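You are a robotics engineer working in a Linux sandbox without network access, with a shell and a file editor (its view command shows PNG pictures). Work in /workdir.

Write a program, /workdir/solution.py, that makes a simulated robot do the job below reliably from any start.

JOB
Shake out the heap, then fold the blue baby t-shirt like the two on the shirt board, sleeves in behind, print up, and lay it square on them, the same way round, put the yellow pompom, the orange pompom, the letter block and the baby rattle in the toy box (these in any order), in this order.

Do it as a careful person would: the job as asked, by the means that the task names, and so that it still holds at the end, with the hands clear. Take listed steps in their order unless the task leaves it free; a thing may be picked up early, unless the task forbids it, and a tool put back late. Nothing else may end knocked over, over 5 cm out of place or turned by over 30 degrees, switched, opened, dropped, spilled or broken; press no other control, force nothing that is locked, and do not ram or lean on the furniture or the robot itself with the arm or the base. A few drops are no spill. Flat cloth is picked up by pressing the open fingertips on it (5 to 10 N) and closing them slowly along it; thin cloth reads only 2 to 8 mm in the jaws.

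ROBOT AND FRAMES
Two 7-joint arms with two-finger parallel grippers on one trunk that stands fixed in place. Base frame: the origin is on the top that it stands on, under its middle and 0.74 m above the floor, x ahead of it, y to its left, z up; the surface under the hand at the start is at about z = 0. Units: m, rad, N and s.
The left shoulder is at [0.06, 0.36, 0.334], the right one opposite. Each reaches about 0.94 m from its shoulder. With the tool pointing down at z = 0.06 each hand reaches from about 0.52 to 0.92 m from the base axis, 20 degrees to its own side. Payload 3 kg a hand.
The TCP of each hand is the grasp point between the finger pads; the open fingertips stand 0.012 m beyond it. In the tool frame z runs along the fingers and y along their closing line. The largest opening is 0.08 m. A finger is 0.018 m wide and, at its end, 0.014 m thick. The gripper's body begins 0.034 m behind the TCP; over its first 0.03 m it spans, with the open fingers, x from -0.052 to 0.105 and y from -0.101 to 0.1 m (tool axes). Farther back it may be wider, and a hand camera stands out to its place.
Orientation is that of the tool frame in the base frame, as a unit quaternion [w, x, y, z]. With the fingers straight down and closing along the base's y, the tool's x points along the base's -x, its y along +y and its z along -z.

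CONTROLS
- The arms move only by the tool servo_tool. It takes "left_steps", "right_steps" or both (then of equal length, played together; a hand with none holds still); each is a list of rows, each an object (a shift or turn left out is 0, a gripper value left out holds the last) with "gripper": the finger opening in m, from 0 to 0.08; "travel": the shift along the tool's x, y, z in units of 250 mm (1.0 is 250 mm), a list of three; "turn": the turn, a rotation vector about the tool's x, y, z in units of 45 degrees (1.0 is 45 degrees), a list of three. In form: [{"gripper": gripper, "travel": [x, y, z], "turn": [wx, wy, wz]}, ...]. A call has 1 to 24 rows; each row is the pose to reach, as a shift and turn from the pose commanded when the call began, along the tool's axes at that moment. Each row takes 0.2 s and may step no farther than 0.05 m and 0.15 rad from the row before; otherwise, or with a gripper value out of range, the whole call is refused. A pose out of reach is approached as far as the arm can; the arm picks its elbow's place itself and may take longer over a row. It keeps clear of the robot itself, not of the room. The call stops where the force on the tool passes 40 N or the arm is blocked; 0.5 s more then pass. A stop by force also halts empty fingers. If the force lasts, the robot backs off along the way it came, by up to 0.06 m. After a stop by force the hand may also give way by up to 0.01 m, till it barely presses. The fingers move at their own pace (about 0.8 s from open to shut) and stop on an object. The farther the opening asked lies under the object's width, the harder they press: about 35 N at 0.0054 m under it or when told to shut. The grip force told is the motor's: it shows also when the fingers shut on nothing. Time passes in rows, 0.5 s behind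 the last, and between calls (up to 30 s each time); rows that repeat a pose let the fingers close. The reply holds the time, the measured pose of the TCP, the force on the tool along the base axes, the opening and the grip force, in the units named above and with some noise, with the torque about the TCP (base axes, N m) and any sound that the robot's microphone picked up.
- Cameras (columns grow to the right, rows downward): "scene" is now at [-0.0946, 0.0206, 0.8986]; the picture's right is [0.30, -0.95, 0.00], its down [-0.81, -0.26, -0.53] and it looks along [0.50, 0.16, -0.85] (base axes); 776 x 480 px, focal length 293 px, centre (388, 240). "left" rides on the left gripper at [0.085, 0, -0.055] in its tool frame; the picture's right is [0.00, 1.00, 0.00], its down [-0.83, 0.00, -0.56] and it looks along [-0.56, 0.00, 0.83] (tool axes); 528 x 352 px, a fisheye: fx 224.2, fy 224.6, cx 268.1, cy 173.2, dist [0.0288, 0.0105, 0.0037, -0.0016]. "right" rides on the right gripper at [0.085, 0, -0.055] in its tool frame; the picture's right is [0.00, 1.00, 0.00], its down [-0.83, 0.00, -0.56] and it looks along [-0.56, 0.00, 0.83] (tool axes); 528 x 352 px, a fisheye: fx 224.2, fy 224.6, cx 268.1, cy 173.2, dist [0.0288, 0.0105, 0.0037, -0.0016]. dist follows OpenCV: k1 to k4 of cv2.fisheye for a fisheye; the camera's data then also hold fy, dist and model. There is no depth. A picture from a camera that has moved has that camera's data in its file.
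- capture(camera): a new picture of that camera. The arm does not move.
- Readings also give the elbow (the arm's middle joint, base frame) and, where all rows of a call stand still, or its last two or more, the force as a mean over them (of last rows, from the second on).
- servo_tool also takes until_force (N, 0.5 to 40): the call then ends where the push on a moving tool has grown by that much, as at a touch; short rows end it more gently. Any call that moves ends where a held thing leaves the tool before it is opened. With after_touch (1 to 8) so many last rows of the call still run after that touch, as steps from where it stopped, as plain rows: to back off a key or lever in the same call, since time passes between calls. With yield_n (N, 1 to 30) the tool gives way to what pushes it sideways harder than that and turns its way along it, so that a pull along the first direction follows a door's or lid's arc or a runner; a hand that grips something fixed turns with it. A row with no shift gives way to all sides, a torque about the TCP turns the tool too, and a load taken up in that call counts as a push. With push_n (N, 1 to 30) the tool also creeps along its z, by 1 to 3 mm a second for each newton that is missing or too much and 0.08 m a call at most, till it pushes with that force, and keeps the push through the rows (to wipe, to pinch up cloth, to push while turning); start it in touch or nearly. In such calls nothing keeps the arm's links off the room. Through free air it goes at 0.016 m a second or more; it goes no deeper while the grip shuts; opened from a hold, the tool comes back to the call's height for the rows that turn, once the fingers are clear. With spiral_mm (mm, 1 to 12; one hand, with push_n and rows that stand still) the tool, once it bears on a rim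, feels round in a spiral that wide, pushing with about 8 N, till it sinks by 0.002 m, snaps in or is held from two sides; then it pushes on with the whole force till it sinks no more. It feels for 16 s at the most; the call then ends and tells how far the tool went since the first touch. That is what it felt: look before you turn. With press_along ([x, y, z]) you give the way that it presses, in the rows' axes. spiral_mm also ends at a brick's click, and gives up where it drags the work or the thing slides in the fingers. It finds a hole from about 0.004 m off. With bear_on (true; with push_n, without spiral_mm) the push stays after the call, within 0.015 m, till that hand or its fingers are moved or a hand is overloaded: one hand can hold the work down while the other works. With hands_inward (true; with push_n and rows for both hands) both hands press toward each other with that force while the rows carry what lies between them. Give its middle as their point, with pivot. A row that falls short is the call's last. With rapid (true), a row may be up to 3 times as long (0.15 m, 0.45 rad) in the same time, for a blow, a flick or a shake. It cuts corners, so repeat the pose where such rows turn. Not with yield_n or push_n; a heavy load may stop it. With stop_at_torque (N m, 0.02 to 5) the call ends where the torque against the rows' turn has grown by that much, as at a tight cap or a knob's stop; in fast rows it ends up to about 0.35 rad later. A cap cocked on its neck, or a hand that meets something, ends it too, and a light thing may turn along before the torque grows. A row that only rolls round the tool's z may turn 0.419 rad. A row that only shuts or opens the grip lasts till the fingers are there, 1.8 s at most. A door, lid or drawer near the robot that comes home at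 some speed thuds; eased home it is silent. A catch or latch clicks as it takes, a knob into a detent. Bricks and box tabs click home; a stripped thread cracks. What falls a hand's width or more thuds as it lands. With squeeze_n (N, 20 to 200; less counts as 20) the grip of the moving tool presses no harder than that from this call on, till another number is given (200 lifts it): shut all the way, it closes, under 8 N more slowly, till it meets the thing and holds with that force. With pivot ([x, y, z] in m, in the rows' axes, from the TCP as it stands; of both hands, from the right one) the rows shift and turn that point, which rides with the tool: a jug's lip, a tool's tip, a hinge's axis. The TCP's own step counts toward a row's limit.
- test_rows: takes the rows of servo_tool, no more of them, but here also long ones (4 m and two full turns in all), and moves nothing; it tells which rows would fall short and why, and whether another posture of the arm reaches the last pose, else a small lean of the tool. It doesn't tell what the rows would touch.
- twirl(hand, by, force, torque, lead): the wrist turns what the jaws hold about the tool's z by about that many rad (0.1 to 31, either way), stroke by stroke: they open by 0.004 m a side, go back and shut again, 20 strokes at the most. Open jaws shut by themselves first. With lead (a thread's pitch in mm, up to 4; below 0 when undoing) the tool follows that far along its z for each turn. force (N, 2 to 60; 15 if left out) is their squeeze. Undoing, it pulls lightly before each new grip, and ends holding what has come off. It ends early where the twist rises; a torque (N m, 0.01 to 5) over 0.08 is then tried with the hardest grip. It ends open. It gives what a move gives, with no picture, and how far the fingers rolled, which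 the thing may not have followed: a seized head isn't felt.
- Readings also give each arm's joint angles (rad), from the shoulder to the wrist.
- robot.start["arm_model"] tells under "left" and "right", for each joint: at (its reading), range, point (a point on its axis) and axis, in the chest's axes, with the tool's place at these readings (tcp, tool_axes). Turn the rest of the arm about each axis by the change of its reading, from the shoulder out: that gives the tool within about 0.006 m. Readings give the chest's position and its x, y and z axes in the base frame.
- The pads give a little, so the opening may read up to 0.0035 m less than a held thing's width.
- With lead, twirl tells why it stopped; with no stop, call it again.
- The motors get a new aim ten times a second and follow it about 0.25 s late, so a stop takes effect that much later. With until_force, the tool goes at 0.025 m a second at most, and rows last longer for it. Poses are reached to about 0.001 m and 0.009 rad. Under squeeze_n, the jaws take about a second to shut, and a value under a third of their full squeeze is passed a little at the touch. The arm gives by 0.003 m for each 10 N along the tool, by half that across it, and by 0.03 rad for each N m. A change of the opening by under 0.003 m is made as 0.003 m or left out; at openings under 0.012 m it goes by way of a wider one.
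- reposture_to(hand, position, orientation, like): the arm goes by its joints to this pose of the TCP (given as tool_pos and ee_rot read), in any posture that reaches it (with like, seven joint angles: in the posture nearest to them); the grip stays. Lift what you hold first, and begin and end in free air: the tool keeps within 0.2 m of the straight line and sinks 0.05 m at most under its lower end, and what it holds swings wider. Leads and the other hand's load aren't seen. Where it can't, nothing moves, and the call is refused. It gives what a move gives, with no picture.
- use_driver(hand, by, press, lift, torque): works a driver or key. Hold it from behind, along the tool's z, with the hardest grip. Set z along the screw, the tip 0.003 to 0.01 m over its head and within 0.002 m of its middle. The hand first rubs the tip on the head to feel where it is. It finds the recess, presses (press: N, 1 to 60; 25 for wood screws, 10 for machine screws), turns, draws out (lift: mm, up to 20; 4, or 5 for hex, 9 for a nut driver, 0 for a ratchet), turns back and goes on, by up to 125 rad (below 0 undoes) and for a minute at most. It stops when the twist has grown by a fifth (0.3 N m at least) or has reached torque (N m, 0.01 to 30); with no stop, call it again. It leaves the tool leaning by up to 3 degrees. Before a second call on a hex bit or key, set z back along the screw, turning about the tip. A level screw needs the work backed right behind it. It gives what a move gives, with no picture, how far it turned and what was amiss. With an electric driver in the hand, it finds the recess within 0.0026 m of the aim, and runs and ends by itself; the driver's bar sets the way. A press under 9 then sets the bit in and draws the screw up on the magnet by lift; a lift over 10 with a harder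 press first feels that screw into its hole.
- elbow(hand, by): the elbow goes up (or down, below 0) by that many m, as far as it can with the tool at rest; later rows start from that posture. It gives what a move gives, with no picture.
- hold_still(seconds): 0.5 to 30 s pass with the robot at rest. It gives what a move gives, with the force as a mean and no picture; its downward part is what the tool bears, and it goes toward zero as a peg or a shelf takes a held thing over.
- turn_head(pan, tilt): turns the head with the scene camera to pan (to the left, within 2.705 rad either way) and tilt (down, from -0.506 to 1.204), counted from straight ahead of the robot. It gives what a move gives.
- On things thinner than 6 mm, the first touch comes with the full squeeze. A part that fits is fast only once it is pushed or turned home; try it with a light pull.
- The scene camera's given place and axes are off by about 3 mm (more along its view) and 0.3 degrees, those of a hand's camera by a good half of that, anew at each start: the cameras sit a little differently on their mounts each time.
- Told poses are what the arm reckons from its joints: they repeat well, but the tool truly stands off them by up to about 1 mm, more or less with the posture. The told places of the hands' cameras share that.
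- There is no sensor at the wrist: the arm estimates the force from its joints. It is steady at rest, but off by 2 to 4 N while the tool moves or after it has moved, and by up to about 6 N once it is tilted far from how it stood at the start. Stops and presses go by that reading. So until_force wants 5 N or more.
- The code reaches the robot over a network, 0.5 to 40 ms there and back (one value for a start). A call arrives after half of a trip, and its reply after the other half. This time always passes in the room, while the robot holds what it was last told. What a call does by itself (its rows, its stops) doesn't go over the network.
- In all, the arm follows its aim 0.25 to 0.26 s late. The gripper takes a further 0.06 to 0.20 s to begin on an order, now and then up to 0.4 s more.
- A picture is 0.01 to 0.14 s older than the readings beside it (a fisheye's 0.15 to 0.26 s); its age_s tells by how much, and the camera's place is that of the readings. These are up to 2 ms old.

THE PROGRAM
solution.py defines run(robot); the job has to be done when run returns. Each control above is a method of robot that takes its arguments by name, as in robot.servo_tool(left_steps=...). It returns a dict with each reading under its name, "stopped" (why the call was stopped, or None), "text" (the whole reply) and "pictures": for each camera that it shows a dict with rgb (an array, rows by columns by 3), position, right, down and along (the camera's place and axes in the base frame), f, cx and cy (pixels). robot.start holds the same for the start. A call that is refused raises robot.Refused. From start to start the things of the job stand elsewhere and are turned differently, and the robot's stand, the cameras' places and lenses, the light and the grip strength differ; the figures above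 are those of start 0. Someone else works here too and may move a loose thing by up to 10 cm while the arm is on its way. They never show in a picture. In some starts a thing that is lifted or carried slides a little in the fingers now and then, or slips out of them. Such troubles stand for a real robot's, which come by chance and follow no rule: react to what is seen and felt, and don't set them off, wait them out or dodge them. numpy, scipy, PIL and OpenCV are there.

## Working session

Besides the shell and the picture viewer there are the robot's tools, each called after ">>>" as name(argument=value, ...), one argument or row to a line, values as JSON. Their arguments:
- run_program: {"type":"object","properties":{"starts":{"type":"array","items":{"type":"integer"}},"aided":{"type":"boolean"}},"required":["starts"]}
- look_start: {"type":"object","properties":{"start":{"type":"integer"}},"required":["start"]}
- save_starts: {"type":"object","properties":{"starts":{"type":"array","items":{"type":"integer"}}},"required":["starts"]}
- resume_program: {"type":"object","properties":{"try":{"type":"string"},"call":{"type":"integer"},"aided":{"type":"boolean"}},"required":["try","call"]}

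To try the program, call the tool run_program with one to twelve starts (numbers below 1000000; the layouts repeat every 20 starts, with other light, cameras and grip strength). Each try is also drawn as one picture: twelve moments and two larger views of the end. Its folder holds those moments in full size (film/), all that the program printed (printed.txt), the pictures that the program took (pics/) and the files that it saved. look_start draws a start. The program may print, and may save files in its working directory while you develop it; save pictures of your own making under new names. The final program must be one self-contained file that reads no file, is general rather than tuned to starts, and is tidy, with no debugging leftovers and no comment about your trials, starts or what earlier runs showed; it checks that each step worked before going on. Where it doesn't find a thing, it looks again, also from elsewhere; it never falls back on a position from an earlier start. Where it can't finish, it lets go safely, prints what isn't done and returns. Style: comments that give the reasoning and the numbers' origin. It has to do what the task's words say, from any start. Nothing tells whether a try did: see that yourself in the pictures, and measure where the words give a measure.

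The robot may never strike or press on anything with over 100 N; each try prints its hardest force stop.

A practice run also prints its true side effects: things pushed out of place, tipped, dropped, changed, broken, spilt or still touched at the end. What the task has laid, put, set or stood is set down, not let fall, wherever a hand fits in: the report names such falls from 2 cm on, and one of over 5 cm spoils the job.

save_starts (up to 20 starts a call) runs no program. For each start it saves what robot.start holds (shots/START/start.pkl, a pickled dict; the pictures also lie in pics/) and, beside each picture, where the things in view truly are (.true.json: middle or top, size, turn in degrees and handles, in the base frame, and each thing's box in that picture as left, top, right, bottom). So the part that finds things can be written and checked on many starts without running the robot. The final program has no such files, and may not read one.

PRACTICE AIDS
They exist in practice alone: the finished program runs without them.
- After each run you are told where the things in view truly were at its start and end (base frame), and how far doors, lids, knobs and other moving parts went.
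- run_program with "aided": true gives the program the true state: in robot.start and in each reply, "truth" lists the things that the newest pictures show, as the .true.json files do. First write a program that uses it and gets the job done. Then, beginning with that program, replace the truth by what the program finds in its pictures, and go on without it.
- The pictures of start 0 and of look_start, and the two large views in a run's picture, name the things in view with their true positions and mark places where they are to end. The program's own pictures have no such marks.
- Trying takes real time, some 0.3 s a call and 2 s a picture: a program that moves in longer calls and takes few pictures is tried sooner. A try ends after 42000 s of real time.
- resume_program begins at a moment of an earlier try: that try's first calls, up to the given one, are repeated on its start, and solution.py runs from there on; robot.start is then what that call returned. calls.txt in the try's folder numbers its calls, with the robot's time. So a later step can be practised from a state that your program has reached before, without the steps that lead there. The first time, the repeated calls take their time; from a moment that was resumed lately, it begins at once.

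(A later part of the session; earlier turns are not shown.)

```bash
cd /workdir; cat src/70*.py
```

```text
# ---------------------------------------------------------------- the toys

# Where each toy goes in the box (its axes) and the bearing along which the jaws close there. The
# fingers then have room beside every toy in turn; the pompoms, which roll, come last.
SLOTS = {RATTLE: ((0, -0.042), np.pi / 2), BLOCK: ((-0.008, 0.058), 0),
         YELLOW: ((0.04, 0.018), np.pi / 2), ORANGE: ((-0.04, 0.018), np.pi / 2)}
BOX_INSIDE = BOX_SIZE - 0.006
CARRY_HEIGHT = 0.105    # a held toy hangs up to 0.03 under the TCP and has to clear the rim
RELEASE = 0.013         # the jaws open this much wider than a toy's unsqueezed width to let it go
LEANS = (0, -0.15, 0.15, -0.3, 0.3, -0.45, 0.45)    # about the closing line, so both fingertips stay level


def ease(pose):
    """How easy a pose is for the right arm, on the scale of a gap in m.

    Its wrist, 0.25 up the tool, is best 0.22 or more from the left shoulder and within 0.76 of its own.
    """
    wrist = pose.at + 0.25 * pose.lean
    excess = max(0.22 - length(wrist - SHOULDER['left']), 0) + max(length(wrist - SHOULDER['right']) - 0.76, 0)
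    return -0.1 * excess - 0.008 * length(pose.lean) - 0.001 * abs(wrist_turn('right', pose))


def footprint(toy, flare):
    """Points round a held toy and the fingers, with y along the closing line; fingers thicken upward."""
    fingers = edge_points(rectangle(0.018, toy.width + RELEASE + 2 * flare), 0.009)[0]
    if toy in (YELLOW, ORANGE):
        return np.vstack([fingers, toy.sides[0] / 2 * unit(np.arange(12) * np.pi / 6)])
    return np.vstack([fingers, edge_points(rectangle(*toy.sides), 0.009)[0]])


def gap_to_toys(points, toys):
    gaps = [length(points - place.at) - toy.sides[0] / 2 if toy in (YELLOW, ORANGE) else gap_to(place, toy.sides, points)
            for toy, place in toys.items()]
    return np.min([np.ones(points.shape[:-1]), *gaps], 0).min(-1)


class Toys:
    """The right hand carries the toys, since they lie too near the left arm's foot. The left one watches."""

    def __init__(self, rig, desk):
        self.rig, self.desk, self.box = rig, desk, desk.box
        self.places, self.set_down = {}, {}

    def in_box(self, place):
        return gap_to(self.box, BOX_INSIDE, place.at) < 0

    def ground(self, place):
        if self.in_box(place):
            return BOX_FLOOR
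        return TOY_BOARD_TOP if gap_to(self.desk.toy_board, (0.35, 0.2), place.at) < 0 else 0.0

    def overview(self, shift):
        """Find the box and the toys from the right hand; the other cameras fill in what it misses."""
        self.rig.move({'right': Pose(self.box.at + (-0.09, -0.15) + shift, 0.34, np.pi / 2),
                       'left': Pose(self.box.at + (-0.03, 0.33), 0.4, -np.pi / 2, lean=(0, 0.25))}, rest=1)
        box, self.places = None, {}
        for camera in ('right', 'left', 'scene'):
            pictures = [self.rig.picture(camera)]
            box = box or find_box(pictures)
            self.places = {**find_toys(pictures, box or self.box), **self.places}
            if box and len(self.places) == len(SLOTS):
                break
        if box is None:
            raise Setback('the toy box was not found')
        self.box = box
        # A toy that was felt to land in the box and shows nowhere else lies hidden behind a wall.
        for toy, own in self.set_down.items():
            self.places.setdefault(toy, Place(box.world(own.at), box.heading + own.heading))

    def room(self, others):
        toys = [(place, toy.sides, self.ground(place) + 2 * toy.half_height) for toy, place in others.items()]
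        return functools.partial(room_among, [*self.desk.fixed, (self.box, BOX_SIZE, BOX_RIM), *toys])

    def best(self, options, height):
        """Of (merit, pose) pairs, the best pose that the arm can come down to from that height."""
        options = [(merit + ease(pose), pose) for merit, pose in options if abs(wrist_turn('right', pose)) < WRIST_RANGE]
        for _, pose in sorted(options, key=lambda option: -option[0])[:20]:
            if self.rig.reaches({'right': [pose.raised(height), pose]}):
                return pose
        raise Setback('a toy or its place in the box is out of reach')

    def grasp_pose(self, toy):
        """A pose with room for the hand and for the fingers, which open to 0.011 a side of the toy."""
        place, opening, count = self.places[toy], toy.width + 0.022, {RATTLE: 2, BLOCK: 4}.get(toy, 16)
        others = {other: at for other, at in self.places.items() if other is not toy}
        # The TCP stays high enough for the gripper's body to pass over the box's rim.
        z = self.ground(place) + max(toy.half_height, 0.021) + (0.006 if toy is BLOCK else 0)
        options = []
        for facing, lean in itertools.product(place.heading + 2 * np.pi * np.arange(count) / count, LEANS):
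            pose = Pose(place.at, z, facing, opening, lean * unit(facing))
            fingers = Place(pose.at, facing).world(edge_points(rectangle(0.018, opening + 0.04))[0])
            walls = np.abs(gap_to(self.box, BOX_SIZE, fingers)).min()
            if hand_room(self.room(others), pose) > 0.004:
                options.append((min(gap_to_toys(fingers, others), walls, 0.012), pose))
        return self.best(options, 0.14)

    def pick(self, toy):
        """Grasp a toy where the hand's own camera has just seen it; gives the pose of the grasp."""
        for _ in range(3):
            pose = self.grasp_pose(toy)
            self.rig.move({'right': pose.raised(0.14)}, rest=1)
            seen = find_toys([self.rig.picture('right')], self.box).get(toy)
            if seen is None:
                raise Setback(f'the {toy.name} is no longer where it was seen')
            self.places[toy] = seen
            askew = wrap(seen.heading - pose.facing, np.pi if toy is RATTLE else np.pi / 2) * (toy in (RATTLE, BLOCK))
            if length(seen.at - pose.at) < 0.015 and abs(askew) < 0.3:
                break
        pose = pose.but(at=seen.at, facing=pose.facing + askew, lean=turned(pose.lean, askew))
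        self.rig.move({'right': pose.raised(0.075)})
        self.rig.feel_down({'right': pose})
        if self.rig.pose('right').z > pose.z + 0.005:
            raise Setback(f'the hand stopped short of the {toy.name}')
        self.rig.grip({'right': 0})
        # A pompom squeezes to half its width; a block that reads too wide is held by its corners.
        if not self.holds(toy) or self.rig.opening('right') > toy.width + 0.007:
            raise Setback(f'the jaws did not get the {toy.name}')
        return pose.but(grip=0)

    def holds(self, toy):
        return self.rig.opening('right') > 0.25 * toy.width

    def slot(self, toy, grasp):
        """Where to set the toy down: near its slot, but clear of the walls and of what is in the box."""
        own, closing = SLOTS[toy]
        others = {other: at for other, at in self.places.items() if other is not toy}
        spots = self.box.world(lattice(*2 * [np.arange(-0.064, 0.065, 0.004)]))
        z, options = grasp.z - self.ground(self.places[toy]) + BOX_FLOOR, []
        # A pompom may be set down at any lean; the others keep near the lean that they were taken at.
        taken = float(grasp.lean @ unit(grasp.facing))
        for quarter in range(4):
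            facing = self.box.heading + closing + (quarter + 1) * np.pi / 2
            low, high = (spots[:, None] + turned(footprint(toy, flare), facing) for flare in (0.018, 0.026))
            gap = np.minimum(gap_to_toys(low, others), -gap_to(self.box, BOX_INSIDE, high).max(1))
            merit = np.minimum(gap, 0.007) - 0.05 * length(spots - self.box.world(own)) - 0.003 * (quarter % 2)
            for lean in LEANS if toy in (YELLOW, ORANGE) else taken + np.array([0, -0.12, 0.12]):
                pose = Pose((0, 0), z, facing, 0, lean * unit(facing))
                merits = np.where(hand_room(self.room(others), pose, spots) > 0.002, merit, -1)
                if merits.max() > -0.02:
                    options.append((merits.max(), pose.but(at=spots[merits.argmax()])))
        return self.best(options, CARRY_HEIGHT)

    def lower(self, pose):
        """Lower a held toy till it touches; gives how far over the pose that was."""
        self.rig.feel_down({'right': pose.raised(pose.z - 0.004)})
        return self.rig.pose('right').z - pose.z

    def let_go(self, opening):
        self.rig.grip({'right': opening})
        self.rig.move({'right': self.rig.pose('right').raised(0.14)})

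    def watch(self):
        """The cardboard round the box as the left hand sees it."""
        view = TopView([self.rig.picture('left')], BOX_RIM)
        return (view.cardboard() & view.seen & (gap_to(self.box, BOX_SIZE, GRID) < 0.1)).astype(np.uint8)

    def carry(self, toy):
        self.set_down.pop(toy, None)
        before = cv2.dilate(self.watch(), square(5))
        grasp = self.pick(toy)
        try:
            self.rig.move({'right': grasp.raised(CARRY_HEIGHT)})
            pose = self.slot(toy, grasp)
            self.rig.move({'right': pose.raised(CARRY_HEIGHT)})
            # The hand hides much of the box now, but a box shifted by 0.02 shows more new cardboard than a toy has.
            if (self.watch() > before).sum() * CELL ** 2 > 0.003:
                raise Setback('the toy box has been moved')
            # A toy that has slid in the fingers touches early, but by less than another toy's height.
            if self.lower(pose) > 0.02 or not self.holds(toy):
                raise Setback(f'the {toy.name} did not get down into the box')
        except Setback:
            if self.holds(toy):
                self.rig.move({'right': [self.rig.pose('right').raised(CARRY_HEIGHT), grasp.raised(CARRY_HEIGHT)]})
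                self.lower(grasp)
            raise
        self.set_down[toy] = Place(self.box.own(pose.at), pose.facing - self.box.heading)
        self.let_go(toy.width + RELEASE)

    def put_away(self):
        tries, missing = dict.fromkeys(SLOTS, 0), list(SLOTS)
        shifts = itertools.cycle([(0.06, -0.05), (-0.06, -0.03), (0, 0.04)])
        shift = (0, 0)
        self.rig.park()
        for _ in range(4 * len(SLOTS)):
            try:
                self.overview(shift)
                missing = [toy for toy in SLOTS if toy not in self.places or not self.in_box(self.places[toy])]
                if not missing:
                    return
                shown = [toy for toy in missing if toy in self.places]
                if not shown:
                    raise Setback('a toy was not found')
                toy = min(shown, key=lambda toy: tries[toy] // 2)
                tries[toy] += 1
                self.carry(toy)
                shift = (0, 0)
            except Setback as setback:
                report(setback)
                self.let_go(0.065)
                self.rig.park()
                shift = next(shifts)
        raise GiveUp('not in the toy box: ' + ', '.join(toy.name for toy in missing))
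```

```bash
cd /workdir; cat lg.py; cat dev/stages.py; cat mont.py; cat tv.py; for s in 2 11; do echo "=== $s"; python3 lg.py 037_start$s | grep -v SHORT | cut -c1-220; done
```

```text
import sys,re
for r in sys.argv[1:]:
    print('==',r); n=''
    for l in open(f'runs/{r}/log.txt'):
        m=re.match(r'\s+#(\d+)',l)
        if m: n=m[1]
        if not l.startswith('   ') or 'SHORT' in l: print(f'#{n}',l.rstrip()[:260])
# stages.py pattern run... : top views of the last picture before each matching note
import sys,re,subprocess,os,glob
args=[]
for r in sys.argv[2:]:
    files=sorted(f for f in glob.glob(f'runs/{r}/pics/*.png') if '/000_' not in f); pics=0; last=None
    for l in open(f'runs/{r}/log.txt'):
        if re.match(r'\s+#\d+ pic',l): pics+=1
        if re.match(sys.argv[1],l) and last!=pics: args.append(f'{r}:{os.path.basename(files[pics-1])[:3]}:0.008'); last=pics
subprocess.run(['python3','tv.py',*args])
# mont.py run [last N pictures] [columns] [width]
import cv2,glob,sys,numpy as np
r=sys.argv[1]; fs=sorted(glob.glob(f'runs/{r}/pics/*.png')); a=sys.argv[2]
fs=[f for f in fs if int(f.split('/')[-1][:3]) in map(int,a.split(','))] if ',' in a else fs[-int(a):]
C=int(sys.argv[3]) if len(sys.argv)>3 else 4; W=int(sys.argv[4]) if len(sys.argv)>4 else 400
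ims=[]
for f in fs:
    im=cv2.resize(cv2.imread(f),(W,W*2//3),interpolation=cv2.INTER_AREA); cv2.putText(im,f.split('/')[-1][:-4],(5,18),0,0.6,(0,255,255),2); ims.append(im)
ims+=[ims[0]*0]*(-len(ims)%C)
cv2.imwrite('pics/a.png',np.vstack([np.hstack(ims[i:i+C]) for i in range(0,len(ims),C)]))
# top views of pictures: tv.py run:n[:z] ... -> pics/a.png (crop round the blue shirt)
import sys,glob,json,os
for f in sorted(glob.glob('/workdir/src/[1-2]*.py')): exec(open(f).read())
from PIL import Image
tiles=[]; HALF=float(os.environ.get('H',0.14)); N=int(os.environ.get('N',420))
for a in sys.argv[1:]:
    r,n,*z=a.split(':'); z=float(z[0]) if z else 0.012
    f=glob.glob(f'/workdir/runs/{r}/pics/{int(n):03d}_*.png')[0]
    p=json.load(open(f[:-4]+'.json')); p['rgb']=np.array(Image.open(f).convert('RGB'))
    b=TopView([p],z).shirt(); c=b.centre
    g=c+HALF-2*HALF/N*np.stack(np.meshgrid(np.arange(N),np.arange(N),indexing='ij'),-1)
    u,v=project(p,np.dstack([g,np.full((N,N),z)]))
    im=cv2.remap(p['rgb'],np.float32(u-.5),np.float32(v-.5),cv2.INTER_CUBIC)
    im=np.clip(im*1.25,0,255).astype(np.uint8)
    cv2.putText(im,a[2:],(3,14),0,0.45,(255,255,0),1); cv2.line(im,(5,N-6),(5+int(0.05*N/2/HALF),N-6),(255,0,0),2); tiles.append(im)
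cols=int(os.environ.get('C',4))
while len(tiles)%cols and len(tiles)>cols: tiles.append(0*tiles[0])
Image.fromarray(np.vstack([np.hstack(tiles[i:i+cols]) for i in range(0,len(tiles),cols)])).save('/workdir/pics/a.png')
=== 2
== 037_start2
#11 slide to [ 0.4   -0.518] 0.0
#13 board [ 0.392 -0.343] 3.9
#13 push [ 1.571 -0.5    0.176] to [ 0.396 -0.519] -1.1
#19 board [ 0.393 -0.516] -1.6
#22 open_out: area 0.0245 shown 0.17 flat False up False holds [] at [ 0.483 -0.06 ] 178.0
#59 stretch to [ 0.36  -0.123] 330.0 way -174.0 cost 0.051
#69 open_out: area 0.0633 shown 0.56 flat False up True holds [1, 3] at [ 0.341 -0.15 ] 42.0
#69 lay_out 1 to [ 0.4   -0.143] 220.0 cost 0.019 best 0.019 crossing [42. 40.]
#87 open_out: area 0.0903 shown 0.67 flat True up False holds [0, 1, 2, 3] at [ 0.409 -0.141] 219.0
#89 close: flat True area 0.0899 [ 0.414 -0.144] 220.0 costs [0.014, 0.0, 0.0, 0.0, 0.0]
#91 side 1 edges [0.132 0.132 0.13  0.128 0.172 0.199 0.205 0.161] [ 0.414 -0.144] 220.0
#91 fold leans [0.0]
#108 side 1 edges [0.089 0.096 0.11  0.118 0.18  0.211 0.21  0.161] [ 0.408 -0.139] 221.3
#108 fold leans [0.0]
#120 side 1 edges [0.067 0.074 0.075 0.073 0.069 0.068 0.066 0.065] [ 0.425 -0.155] 222.8
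#120 side -1 edges [0.124 0.128 0.13  0.132 0.187 0.204 0.205 0.169] [ 0.425 -0.155] 222.8
#120 fold leans [0.0]
#132 side -1 edges [0.102 0.099 0.097 0.094 0.093 0.091 0.091 0.089] [ 0.426 -0.158] 219.0
#132 fold leans [0.0]
#144 side -1 edges [0.075 0.084 0.087 0.087 0.086 0.083 0.083 0.082] [ 0.421 -0.153] 218.5
#144 strip [ 0.002  0.331 -0.082  0.07 ]
#146 fold leans [-0.24, -0.32]
#161 bundle [ 0.505 -0.068] 43.3 sides [0.172 0.168] fill 0.91 duck [-0.019  0.013] 703 grips [ 0.07  -0.072]
#161 dock cost 0.019
#161 slide to [ 0.43 -0.36] 0.0
#163 board [ 0.393 -0.516] -1.5
#163 push [ 4.712 -5.     0.078] to [ 0.41  -0.441] -23.8
#169 board [ 0.406 -0.438] -19.7
#169 push [4.712 2.    0.106] to [ 0.431 -0.336] -7.6
#175 board [ 0.429 -0.343] -7.5
#177 bundle [ 0.505 -0.068] 44.0 sides [0.173 0.168] fill 0.91 duck [-0.019  0.012] 696 grips [ 0.071 -0.071]
#179 hop to [ 0.429 -0.343] -8.0 crossing [44. -8.] leans [0.32, 0.12, 0.24, 0.24] costs [0.028 0.012]
#196 bundle [ 0.421 -0.342] 351.6 sides [0.178 0.171] fill 0.95 duck [-0.023  0.006] 676 grips [ 0.064 -0.066]
#202 board [ 0.428 -0.344] -7.5
#202 over [ 0.007  0.004 -0.007  0.004] turn -0.9
#205 slide to [ 0.392 -0.343] 4.0
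#211 board [ 0.428 -0.343] -7.5
#211 push [ 1.571 -3.5    0.113] to [ 0.392 -0.449] -30.2
#221 board [ 0.39  -0.447] -30.6
#221 push [0.    2.5   0.022] to [ 0.371 -0.436] -27.5
#231 board [ 0.371 -0.442] -27.9
#231 push [4.712 5.5   0.099] to [ 0.392 -0.346] 3.3
#241 board [ 0.392 -0.357] 1.8
#313 END
=== 11
== 037_start11
#11 slide to [ 0.409 -0.653] 0.0
#13 board [ 0.423 -0.531] 27.5
#13 push [ 4.712 -4.5    0.085] to [ 0.399 -0.451] 5.6
#19 board [ 0.403 -0.455] 5.6
#19 push [ 1.571 -0.5    0.197] to [ 0.413 -0.652] -0.1
#25 board [ 0.414 -0.646] 0.7
#28 open_out: area 0.0207 shown 0.13 flat False up False holds [] at [ 0.338 -0.103] 169.0
#65 stretch to [ 0.56  -0.287] 220.0 way 4.0 cost 0.05
#74 open_out: area 0.0559 shown 0.4 flat False up False holds [1] at [ 0.579 -0.274] 149.0
#74 lay_out 1 to [ 0.44  -0.257] 200.0 cost 0.02 best 0.02 crossing [-34.  20.]
#93 open_out: area 0.0854 shown 0.53 flat False up False holds [0, 1, 2] at [ 0.44  -0.253] 200.0
#95 close: flat True area 0.0882 [ 0.455 -0.256] 201.3 costs [0.013, 0.003, 0.0, 0.0, 0.0]
#97 side 1 edges [0.133 0.132 0.13  0.128 0.166 0.198 0.197 0.148] [ 0.455 -0.256] 201.3
#97 fold leans [0.12]
#114 side 1 edges [0.113 0.107 0.091 0.088 0.083 0.082 0.091 0.094] [ 0.455 -0.264] 199.2
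#114 fold leans [0.0]
#126 side 1 edges [0.088 0.089 0.088 0.086 0.081 0.08  0.088 0.09 ] [ 0.459 -0.266] 199.4
#126 side -1 edges [0.129 0.128 0.129 0.132 0.169 0.18  0.176 0.166] [ 0.459 -0.266] 199.4
#126 fold leans [0.0]
#138 side -1 edges [0.087 0.096 0.112 0.127 0.178 0.184 0.179 0.159] [ 0.462 -0.27 ] 199.5
#138 fold leans [0.0]
#150 side -1 edges [0.099 0.104 0.103 0.105 0.104 0.1   0.105 0.107] [ 0.466 -0.279] 198.0
#150 fold leans [0.0]
#162 side -1 edges [0.086 0.09  0.099 0.102 0.102 0.1   0.103 0.106] [ 0.466 -0.277] 198.0
#162 fold leans [0.0]
#174 side -1 edges [0.091 0.093 0.095 0.107 0.111 0.114 0.12  0.122] [ 0.467 -0.285] 201.0
#174 fold leans [0.12]
#186 side -1 edges [0.081 0.083 0.087 0.093 0.095 0.095 0.093 0.091] [ 0.462 -0.267] 199.0
#186 strip [ 0.002  0.33  -0.092  0.081]
#188 fold leans [-0.24, -0.24]
#203 bundle [ 0.569 -0.222] 12.8 sides [0.172 0.177] fill 0.97 duck [-0.033  0.017] 697 grips [ 0.074 -0.071]
#203 dock cost 0.032
#203 stopover costs [(0.022, [0.44, -0.12], 30), (0.023, [0.44, -0.12], 40), (0.024, [0.44, -0.14], 20), (0.025, [0.42, -0.09], 0)]
#205 hop to [ 0.44  -0.118] 30.0 crossing [13. 30.] leans [0.24, 0.24, 0.12, 0.32] costs [0.011 0.012]
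#221 bundle [ 0.435 -0.109] 31.3 sides [0.178 0.203] fill 0.88 duck [-0.03   0.003] 622 grips [ 0.061 -0.074]
#221 dock cost 0.022
#221 slide to [ 0.47 -0.42] 20.0
#223 board [ 0.414 -0.647] 0.6
#223 push [ 4.712 -4.5    0.12 ] to [ 0.444 -0.532] -30.3
#229 board [ 0.443 -0.539] -29.4
#229 push [4.712 5.5   0.141] to [ 0.46  -0.403] 15.0
#235 board [ 0.459 -0.405] 13.7
#237 bundle [ 0.436 -0.109] 31.7 sides [0.178 0.203] fill 0.88 duck [-0.03   0.004] 621 grips [ 0.062 -0.073]
#239 hop to [ 0.459 -0.405] 14.0 crossing [32. 14.] leans [0.32, 0.0, 0.24, 0.24] costs [0.02  0.013]
#255 bundle [ 0.455 -0.411] 14.4 sides [0.176 0.191] fill 0.9 duck [-0.03   0.008] 629 grips [ 0.064 -0.064]
#261 board [ 0.458 -0.405] 14.0
#261 over [ 0.003  0.019 -0.005  0.009] turn 0.5
#263 hop to [ 0.458 -0.405] 14.0 crossing [14. 14.] leans [0.24, 0.32, 0.32, 0.24] costs [0.077 0.013]
#278 bundle [ 0.458 -0.405] 14.1 sides [0.177 0.191] fill 0.89 duck [-0.035  0.011] 599 grips [ 0.063 -0.061]
#280 board [ 0.459 -0.408] 13.6
#280 over [-0.001  0.01  -0.001  0.018] turn 0.5
#282 hop to [ 0.459 -0.408] 14.0 crossing [14. 14.] leans [0.24, 0.32, 0.32, 0.24] costs [0.078 0.013]
#297 bundle [ 0.463 -0.412] 18.9 sides [0.176 0.195] fill 0.87 duck [-0.04  0.02] 594 grips [ 0.07  -0.054]
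#303 SETBACK the pile of folded shirts was not found
#306 PRINT Not done with the shirt: the shirt does not lie neatly folded on the pile.
#309 slide to [ 0.423 -0.531] 28.0
#315 PRINT Not done with putting the shirt board back: the pile of folded shirts was not found.
#386 END
```

```bash
cd /workdir; for s in 0 5 7 17; do python3 lg.py 037_start$s | grep -v SHORT | grep -v -e ' board ' -e ' push ' -e 'slide to' | cut -c1-200; done
```

```text
== 037_start0
#28 open_out: area 0.0209 shown 0.16 flat False up False holds [] at [ 0.566 -0.14 ] 112.0
#65 stretch to [ 0.4   -0.233] 330.0 way -174.0 cost 0.05
#75 open_out: area 0.0598 shown 0.47 flat False up True holds [0] at [ 0.387 -0.254] 186.0
#75 lay_out 0 to [ 0.44  -0.194] 30.0 cost 0.033 best 0.033 crossing [ 6. 30.]
#93 open_out: area 0.0886 shown 0.7 flat True up False holds [0, 1, 3] at [ 0.432 -0.185] 34.0
#95 close: flat True area 0.0869 [ 0.438 -0.183] 33.8 costs [0.015, 0.007, 0.005, 0.0, 0.0]
#97 side 1 edges [0.125 0.127 0.127 0.129 0.13  0.146 0.155 0.155] [ 0.438 -0.183] 33.8
#97 fold leans [0.12]
#114 side 1 edges [0.069 0.074 0.086 0.097 0.112 0.129 0.139 0.13 ] [ 0.429 -0.174] 35.0
#114 fold leans [-0.12]
#126 side 1 edges [0.071 0.08  0.084 0.093 0.093 0.096 0.098 0.096] [ 0.429 -0.174] 34.7
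#126 side -1 edges [0.13  0.127 0.13  0.135 0.18  0.21  0.211 0.163] [ 0.429 -0.174] 34.7
#126 fold leans [0.0]
#138 side -1 edges [0.07  0.068 0.066 0.066 0.066 0.067 0.069 0.071] [ 0.441 -0.192] 34.1
#138 strip [ 0.001  0.332 -0.068  0.12 ]
#158 SETBACK the arms cannot make the next fold where the shirt lies
#161 PRINT Not done with the shirt: the shirt does not lie neatly folded on the pile.
#246 END
== 037_start5
#28 open_out: area 0.0246 shown 0.18 flat False up False holds [] at [ 0.494 -0.168] 176.0
#65 stretch to [ 0.34  -0.277] 330.0 way -174.0 cost 0.051
#74 open_out: area 0.0605 shown 0.51 flat False up True holds [1] at [ 0.319 -0.295] 51.0
#74 lay_out 1 to [ 0.4   -0.247] 220.0 cost 0.046 best 0.046 crossing [51. 40.]
#93 open_out: area 0.0884 shown 0.61 flat True up False holds [0, 1, 2, 3] at [ 0.42  -0.249] 226.0
#95 close: flat True area 0.0886 [ 0.404 -0.248] 227.6 costs [0.039, 0.0, 0.0, 0.006, 0.0]
#103 side 1 edges [0.131 0.131 0.125 0.12  0.147 0.157 0.159 0.14 ] [ 0.404 -0.248] 227.6
#103 fold leans [0.0]
#119 side 1 edges [0.125 0.125 0.11  0.087 0.076 0.072 0.068 0.065] [ 0.405 -0.251] 227.2
#119 fold leans [0.0]
#131 side 1 edges [0.073 0.077 0.08  0.079 0.076 0.072 0.067 0.065] [ 0.407 -0.252] 226.0
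#131 side -1 edges [0.126 0.128 0.132 0.134 0.183 0.209 0.214 0.176] [ 0.407 -0.252] 226.0
#131 fold leans [0.0]
#143 side -1 edges [0.106 0.12  0.128 0.132 0.188 0.214 0.21  0.165] [ 0.409 -0.253] 223.5
#143 fold leans [0.24]
#155 side -1 edges [0.068 0.064 0.064 0.061 0.061 0.059 0.06  0.059] [ 0.393 -0.235] 224.8
#155 strip [ 0.004  0.33  -0.059  0.088]
#159 fold leans [0.0, -0.32]
#167 SETBACK a hand did not get down to the cloth
#181 strip [ 0.004  0.33  -0.054  0.092]
#187 fold leans [0.0, -0.24]
#192 SETBACK the hands did not get where they were sent: None
#197 strip [ 0.004  0.33  -0.054  0.093]
#203 fold leans [0.0, -0.24]
#208 SETBACK the hands did not get where they were sent: stopped in row 2 (left hand): the arm was blocked (arm near the other arm); the commanded pose is now the measured one
#213 SETBACK the shirt did not fold across
#216 PRINT Not done with the shirt: the shirt does not lie neatly folded on the pile.
#310 SETBACK the letter block is no longer where it was seen
#318 SETBACK a toy was not found
#332 SETBACK the letter block is no longer where it was seen
#343 SETBACK the letter block is no longer where it was seen
#351 SETBACK a toy was not found
#362 SETBACK the letter block is no longer where it was seen
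#370 SETBACK a toy was not found
#378 SETBACK a toy was not found
#386 SETBACK a toy was not found
#394 SETBACK a toy was not found
#402 SETBACK a toy was not found
#410 SETBACK a toy was not found
#414 PRINT Not done with the toys: not in the toy box: letter block.
#416 END
== 037_start7
#28 open_out: area 0.0203 shown 0.16 flat False up False holds [] at [ 0.545 -0.023] 3.0
#65 stretch to [ 0.4   -0.215] 320.0 way 176.0 cost 0.05
#75 open_out: area 0.0434 shown 0.26 flat False up True holds [] at [ 0.295 -0.204] 249.0
#95 stretch to [ 0.56  -0.276] 210.0 way -6.0 cost 0.051
#104 open_out: area 0.0587 shown 0.5 flat False up True holds [1, 2] at [ 0.569 -0.287] 128.0
#104 lay_out 1 to [ 0.48  -0.256] 20.0 cost 0.022 best 0.022 crossing [-52.  20.]
#122 open_out: area 0.0853 shown 0.56 flat False up False holds [0, 1, 2] at [ 0.462 -0.278] 13.0
#124 close: flat False area 0.0852 [ 0.472 -0.28 ] 13.4 costs [0.013, 0.0, 0.003, 0.0, 0.011]
#127 lay_out 0 to [ 0.42  -0.216] 30.0 cost 0.039 best 0.039 crossing [13. 30.]
#154 open_out: area 0.0881 shown 0.74 flat True up False holds [0, 1, 2, 3] at [ 0.421 -0.219] 26.0
#156 close: flat True area 0.0875 [ 0.43  -0.221] 26.5 costs [0.015, 0.0, 0.005, 0.0, 0.003]
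#158 side 1 edges [0.123 0.123 0.125 0.126 0.135 0.182 0.184 0.168] [ 0.43  -0.221] 26.5
#158 fold leans [-0.12]
#175 side 1 edges [0.086 0.086 0.085 0.083 0.084 0.085 0.087 0.088] [ 0.423 -0.22 ] 26.7
#175 side -1 edges [0.129 0.131 0.129 0.13  0.165 0.171 0.168 0.154] [ 0.423 -0.22 ] 26.7
#175 fold leans [0.12]
#187 side -1 edges [0.099 0.103 0.114 0.124 0.171 0.178 0.176 0.157] [ 0.418 -0.21 ] 24.0
#187 fold leans [0.0]
#199 side -1 edges [0.079 0.081 0.081 0.079 0.074 0.07  0.068 0.069] [ 0.423 -0.225] 25.8
#199 strip [ 0.003  0.332 -0.065  0.089]
#201 fold leans [-0.24, -0.32]
#232 bundle [ 0.326 -0.268] 209.2 sides [0.167 0.174] fill 0.95 duck [-0.034 -0.001] 635 grips [ 0.071 -0.069]
#232 dock cost 1.0
#232 stopover costs [(0.095, [0.4, -0.06], 90), (0.096, [0.42, -0.09], 80), (0.101, [0.38, -0.1], 70), (1.001, [0.44, -0.09], 30)]
#241 hop to [ 0.4   -0.056] 90.0 crossing [ 29. -90.] leans [0.32, 0.24, 0.24, 0.24] costs [0.033 0.063]
#253 SETBACK the hands did not get where they were sent: None
#266 SETBACK the print of the folded shirt does not show
#269 PRINT Not done with the shirt: the shirt does not lie neatly folded on the pile.
#363 END
== 037_start17
#28 open_out: area 0.0248 shown 0.18 flat False up False holds [] at [ 0.529 -0.11 ] 178.0
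#65 stretch to [ 0.4  -0.24] 330.0 way -174.0 cost 0.05
#75 open_out: area 0.0588 shown 0.51 flat False up True holds [1, 3] at [ 0.339 -0.207] 52.0
#79 lay_out 1 to [ 0.42 -0.22] 210.0 cost 0.025 best 0.025 crossing [52. 30.]
#96 open_out: area 0.0841 shown 0.61 flat False up False holds [0, 1, 3] at [ 0.43  -0.231] 214.0
#98 close: flat False area 0.0842 [ 0.436 -0.236] 213.0 costs [0.018, 0.003, 0.0, 0.0, 0.0]
#100 lay_out 0 to [ 0.48 -0.24] 200.0 cost 0.032 best 0.032 crossing [34. 20.]
#119 open_out: area 0.0879 shown 0.72 flat True up False holds [0, 1, 2] at [ 0.454 -0.242] 200.0
#121 close: flat True area 0.0882 [ 0.46  -0.245] 199.1 costs [0.013, 0.006, 0.0, 0.0, 0.0]
#123 side 1 edges [0.129 0.126 0.125 0.125 0.17  0.19  0.198 0.143] [ 0.46  -0.245] 199.1
#123 fold leans [0.0]
#140 side 1 edges [0.093 0.092 0.089 0.087 0.085 0.085 0.085 0.085] [ 0.461 -0.25 ] 199.0
#140 side -1 edges [0.128 0.128 0.129 0.13  0.163 0.175 0.16  0.149] [ 0.461 -0.25 ] 199.0
#140 fold leans [0.0]
#152 side -1 edges [0.107 0.116 0.122 0.13  0.176 0.175 0.161 0.153] [ 0.465 -0.256] 198.0
#152 fold leans [0.0]
#164 side -1 edges [0.066 0.066 0.063 0.062 0.062 0.064 0.072 0.078] [ 0.46  -0.237] 198.8
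#164 strip [ 0.002  0.33  -0.073  0.096]
#166 fold leans [-0.24, -0.24]
#181 bundle [ 0.571 -0.218] 26.8 sides [0.173 0.186] fill 0.92 duck [-0.03   0.009] 611 grips [ 0.077 -0.064]
#181 dock cost 0.032
#181 stopover costs [(0.02, [0.44, -0.09], 30), (0.021, [0.44, -0.11], 20), (0.022, [0.44, -0.08], 40), (0.023, [0.44, -0.12], 10)]
#183 hop to [ 0.44 -0.09] 30.0 crossing [27. 30.] leans [0.24, 0.24, 0.24, 0.24] costs [0.012 0.012]
#199 bundle [ 0.434 -0.09 ] 37.8 sides [0.175 0.199] fill 0.88 duck [-0.029  0.016] 548 grips [ 0.079 -0.059]
#199 dock cost 0.018
#215 bundle [ 0.434 -0.09 ] 37.6 sides [0.175 0.199] fill 0.88 duck [-0.029  0.016] 550 grips [ 0.079 -0.059]
#217 hop to [ 0.435 -0.4  ] 0.0 crossing [38.  0.] leans [0.24, 0.24, 0.24, 0.24] costs [0.012 0.012]
#225 SETBACK the folded shirt has been moved
#233 bundle [ 0.448 -0.078] 40.5 sides [0.175 0.199] fill 0.86 duck [-0.028  0.018] 541 grips [ 0.079 -0.058]
#233 dock cost 0.019
#233 stopover costs [(0.022, [0.44, -0.09], 30), (0.024, [0.44, -0.08], 40), (0.024, [0.44, -0.1], 20), (0.025, [0.42, -0.12], 10)]
#235 hop to [ 0.44 -0.09] 30.0 crossing [40. 30.] leans [0.24, 0.24, 0.24, 0.24] costs [0.014 0.012]
#243 SETBACK the folded shirt has been moved
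#251 bundle [ 0.464 -0.065] 41.4 sides [0.175 0.198] fill 0.85 duck [-0.027  0.019] 556 grips [ 0.078 -0.056]
#251 dock cost 0.019
#261 bundle [ 0.464 -0.064] 41.7 sides [0.175 0.198] fill 0.85 duck [-0.027  0.02 ] 565 grips [ 0.079 -0.056]
#263 hop to [ 0.436 -0.363] 1.0 crossing [42.  1.] leans [0.24, 0.24, 0.24, 0.24] costs [0.015 0.012]
#271 SETBACK the folded shirt has been moved
#280 bundle [ 0.473 -0.042] 20.2 sides [0.172 0.199] fill 0.86 duck [-0.033 -0.004] 545 grips [ 0.051 -0.082]
#280 dock cost 0.024
#280 stopover costs [(0.033, [0.44, -0.08], 30), (0.033, [0.44, -0.09], 20), (0.033, [0.5, -0.07], 40), (0.033, [0.44, -0.1], 10)]
#283 hop to [ 0.44 -0.08] 30.0 crossing [20. 30.] leans [0.0, 0.32, 0.32, 0.12] costs [0.021 0.014]
#298 bundle [ 0.439 -0.114] 37.0 sides [0.175 0.189] fill 0.88 duck [-0.028  0.022] 568 grips [ 0.077 -0.063]
#298 dock cost 0.029
#320 bundle [ 0.438 -0.112] 36.7 sides [0.175 0.19 ] fill 0.88 duck [-0.026  0.023] 586 grips [ 0.078 -0.063]
#322 hop to [ 0.452 -0.378] 10.0 crossing [37. 10.] leans [0.32, 0.0, 0.24, 0.24] costs [0.019 0.012]
#330 SETBACK the folded shirt has been moved
#338 bundle [ 0.454 -0.106] 35.9 sides [0.173 0.188] fill 0.88 duck [-0.024  0.022] 563 grips [ 0.076 -0.063]
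#338 dock cost 0.023
#338 stopover costs [(0.027, [0.42, -0.08], 30), (0.027, [0.44, -0.07], 40), (0.028, [0.38, -0.11], 20), (0.03, [0.44, -0.07], 10)]
#340 hop to [ 0.42 -0.08] 30.0 crossing [36. 30.] leans [0.32, 0.0, 0.12, 0.32] costs [0.019 0.014]
#348 SETBACK the folded shirt has been moved
#355 SETBACK the folded shirt does not come to lie square on the pile
#358 PRINT Not done with the shirt: the shirt does not lie neatly folded on the pile.
#455 END
```

```bash
cd /workdir; H=0.23 N=280 C=7 python3 dev/stages.py 'side|strip|bundle' 037_start11 037_start17 037_start7
```

```text
(no output)
```

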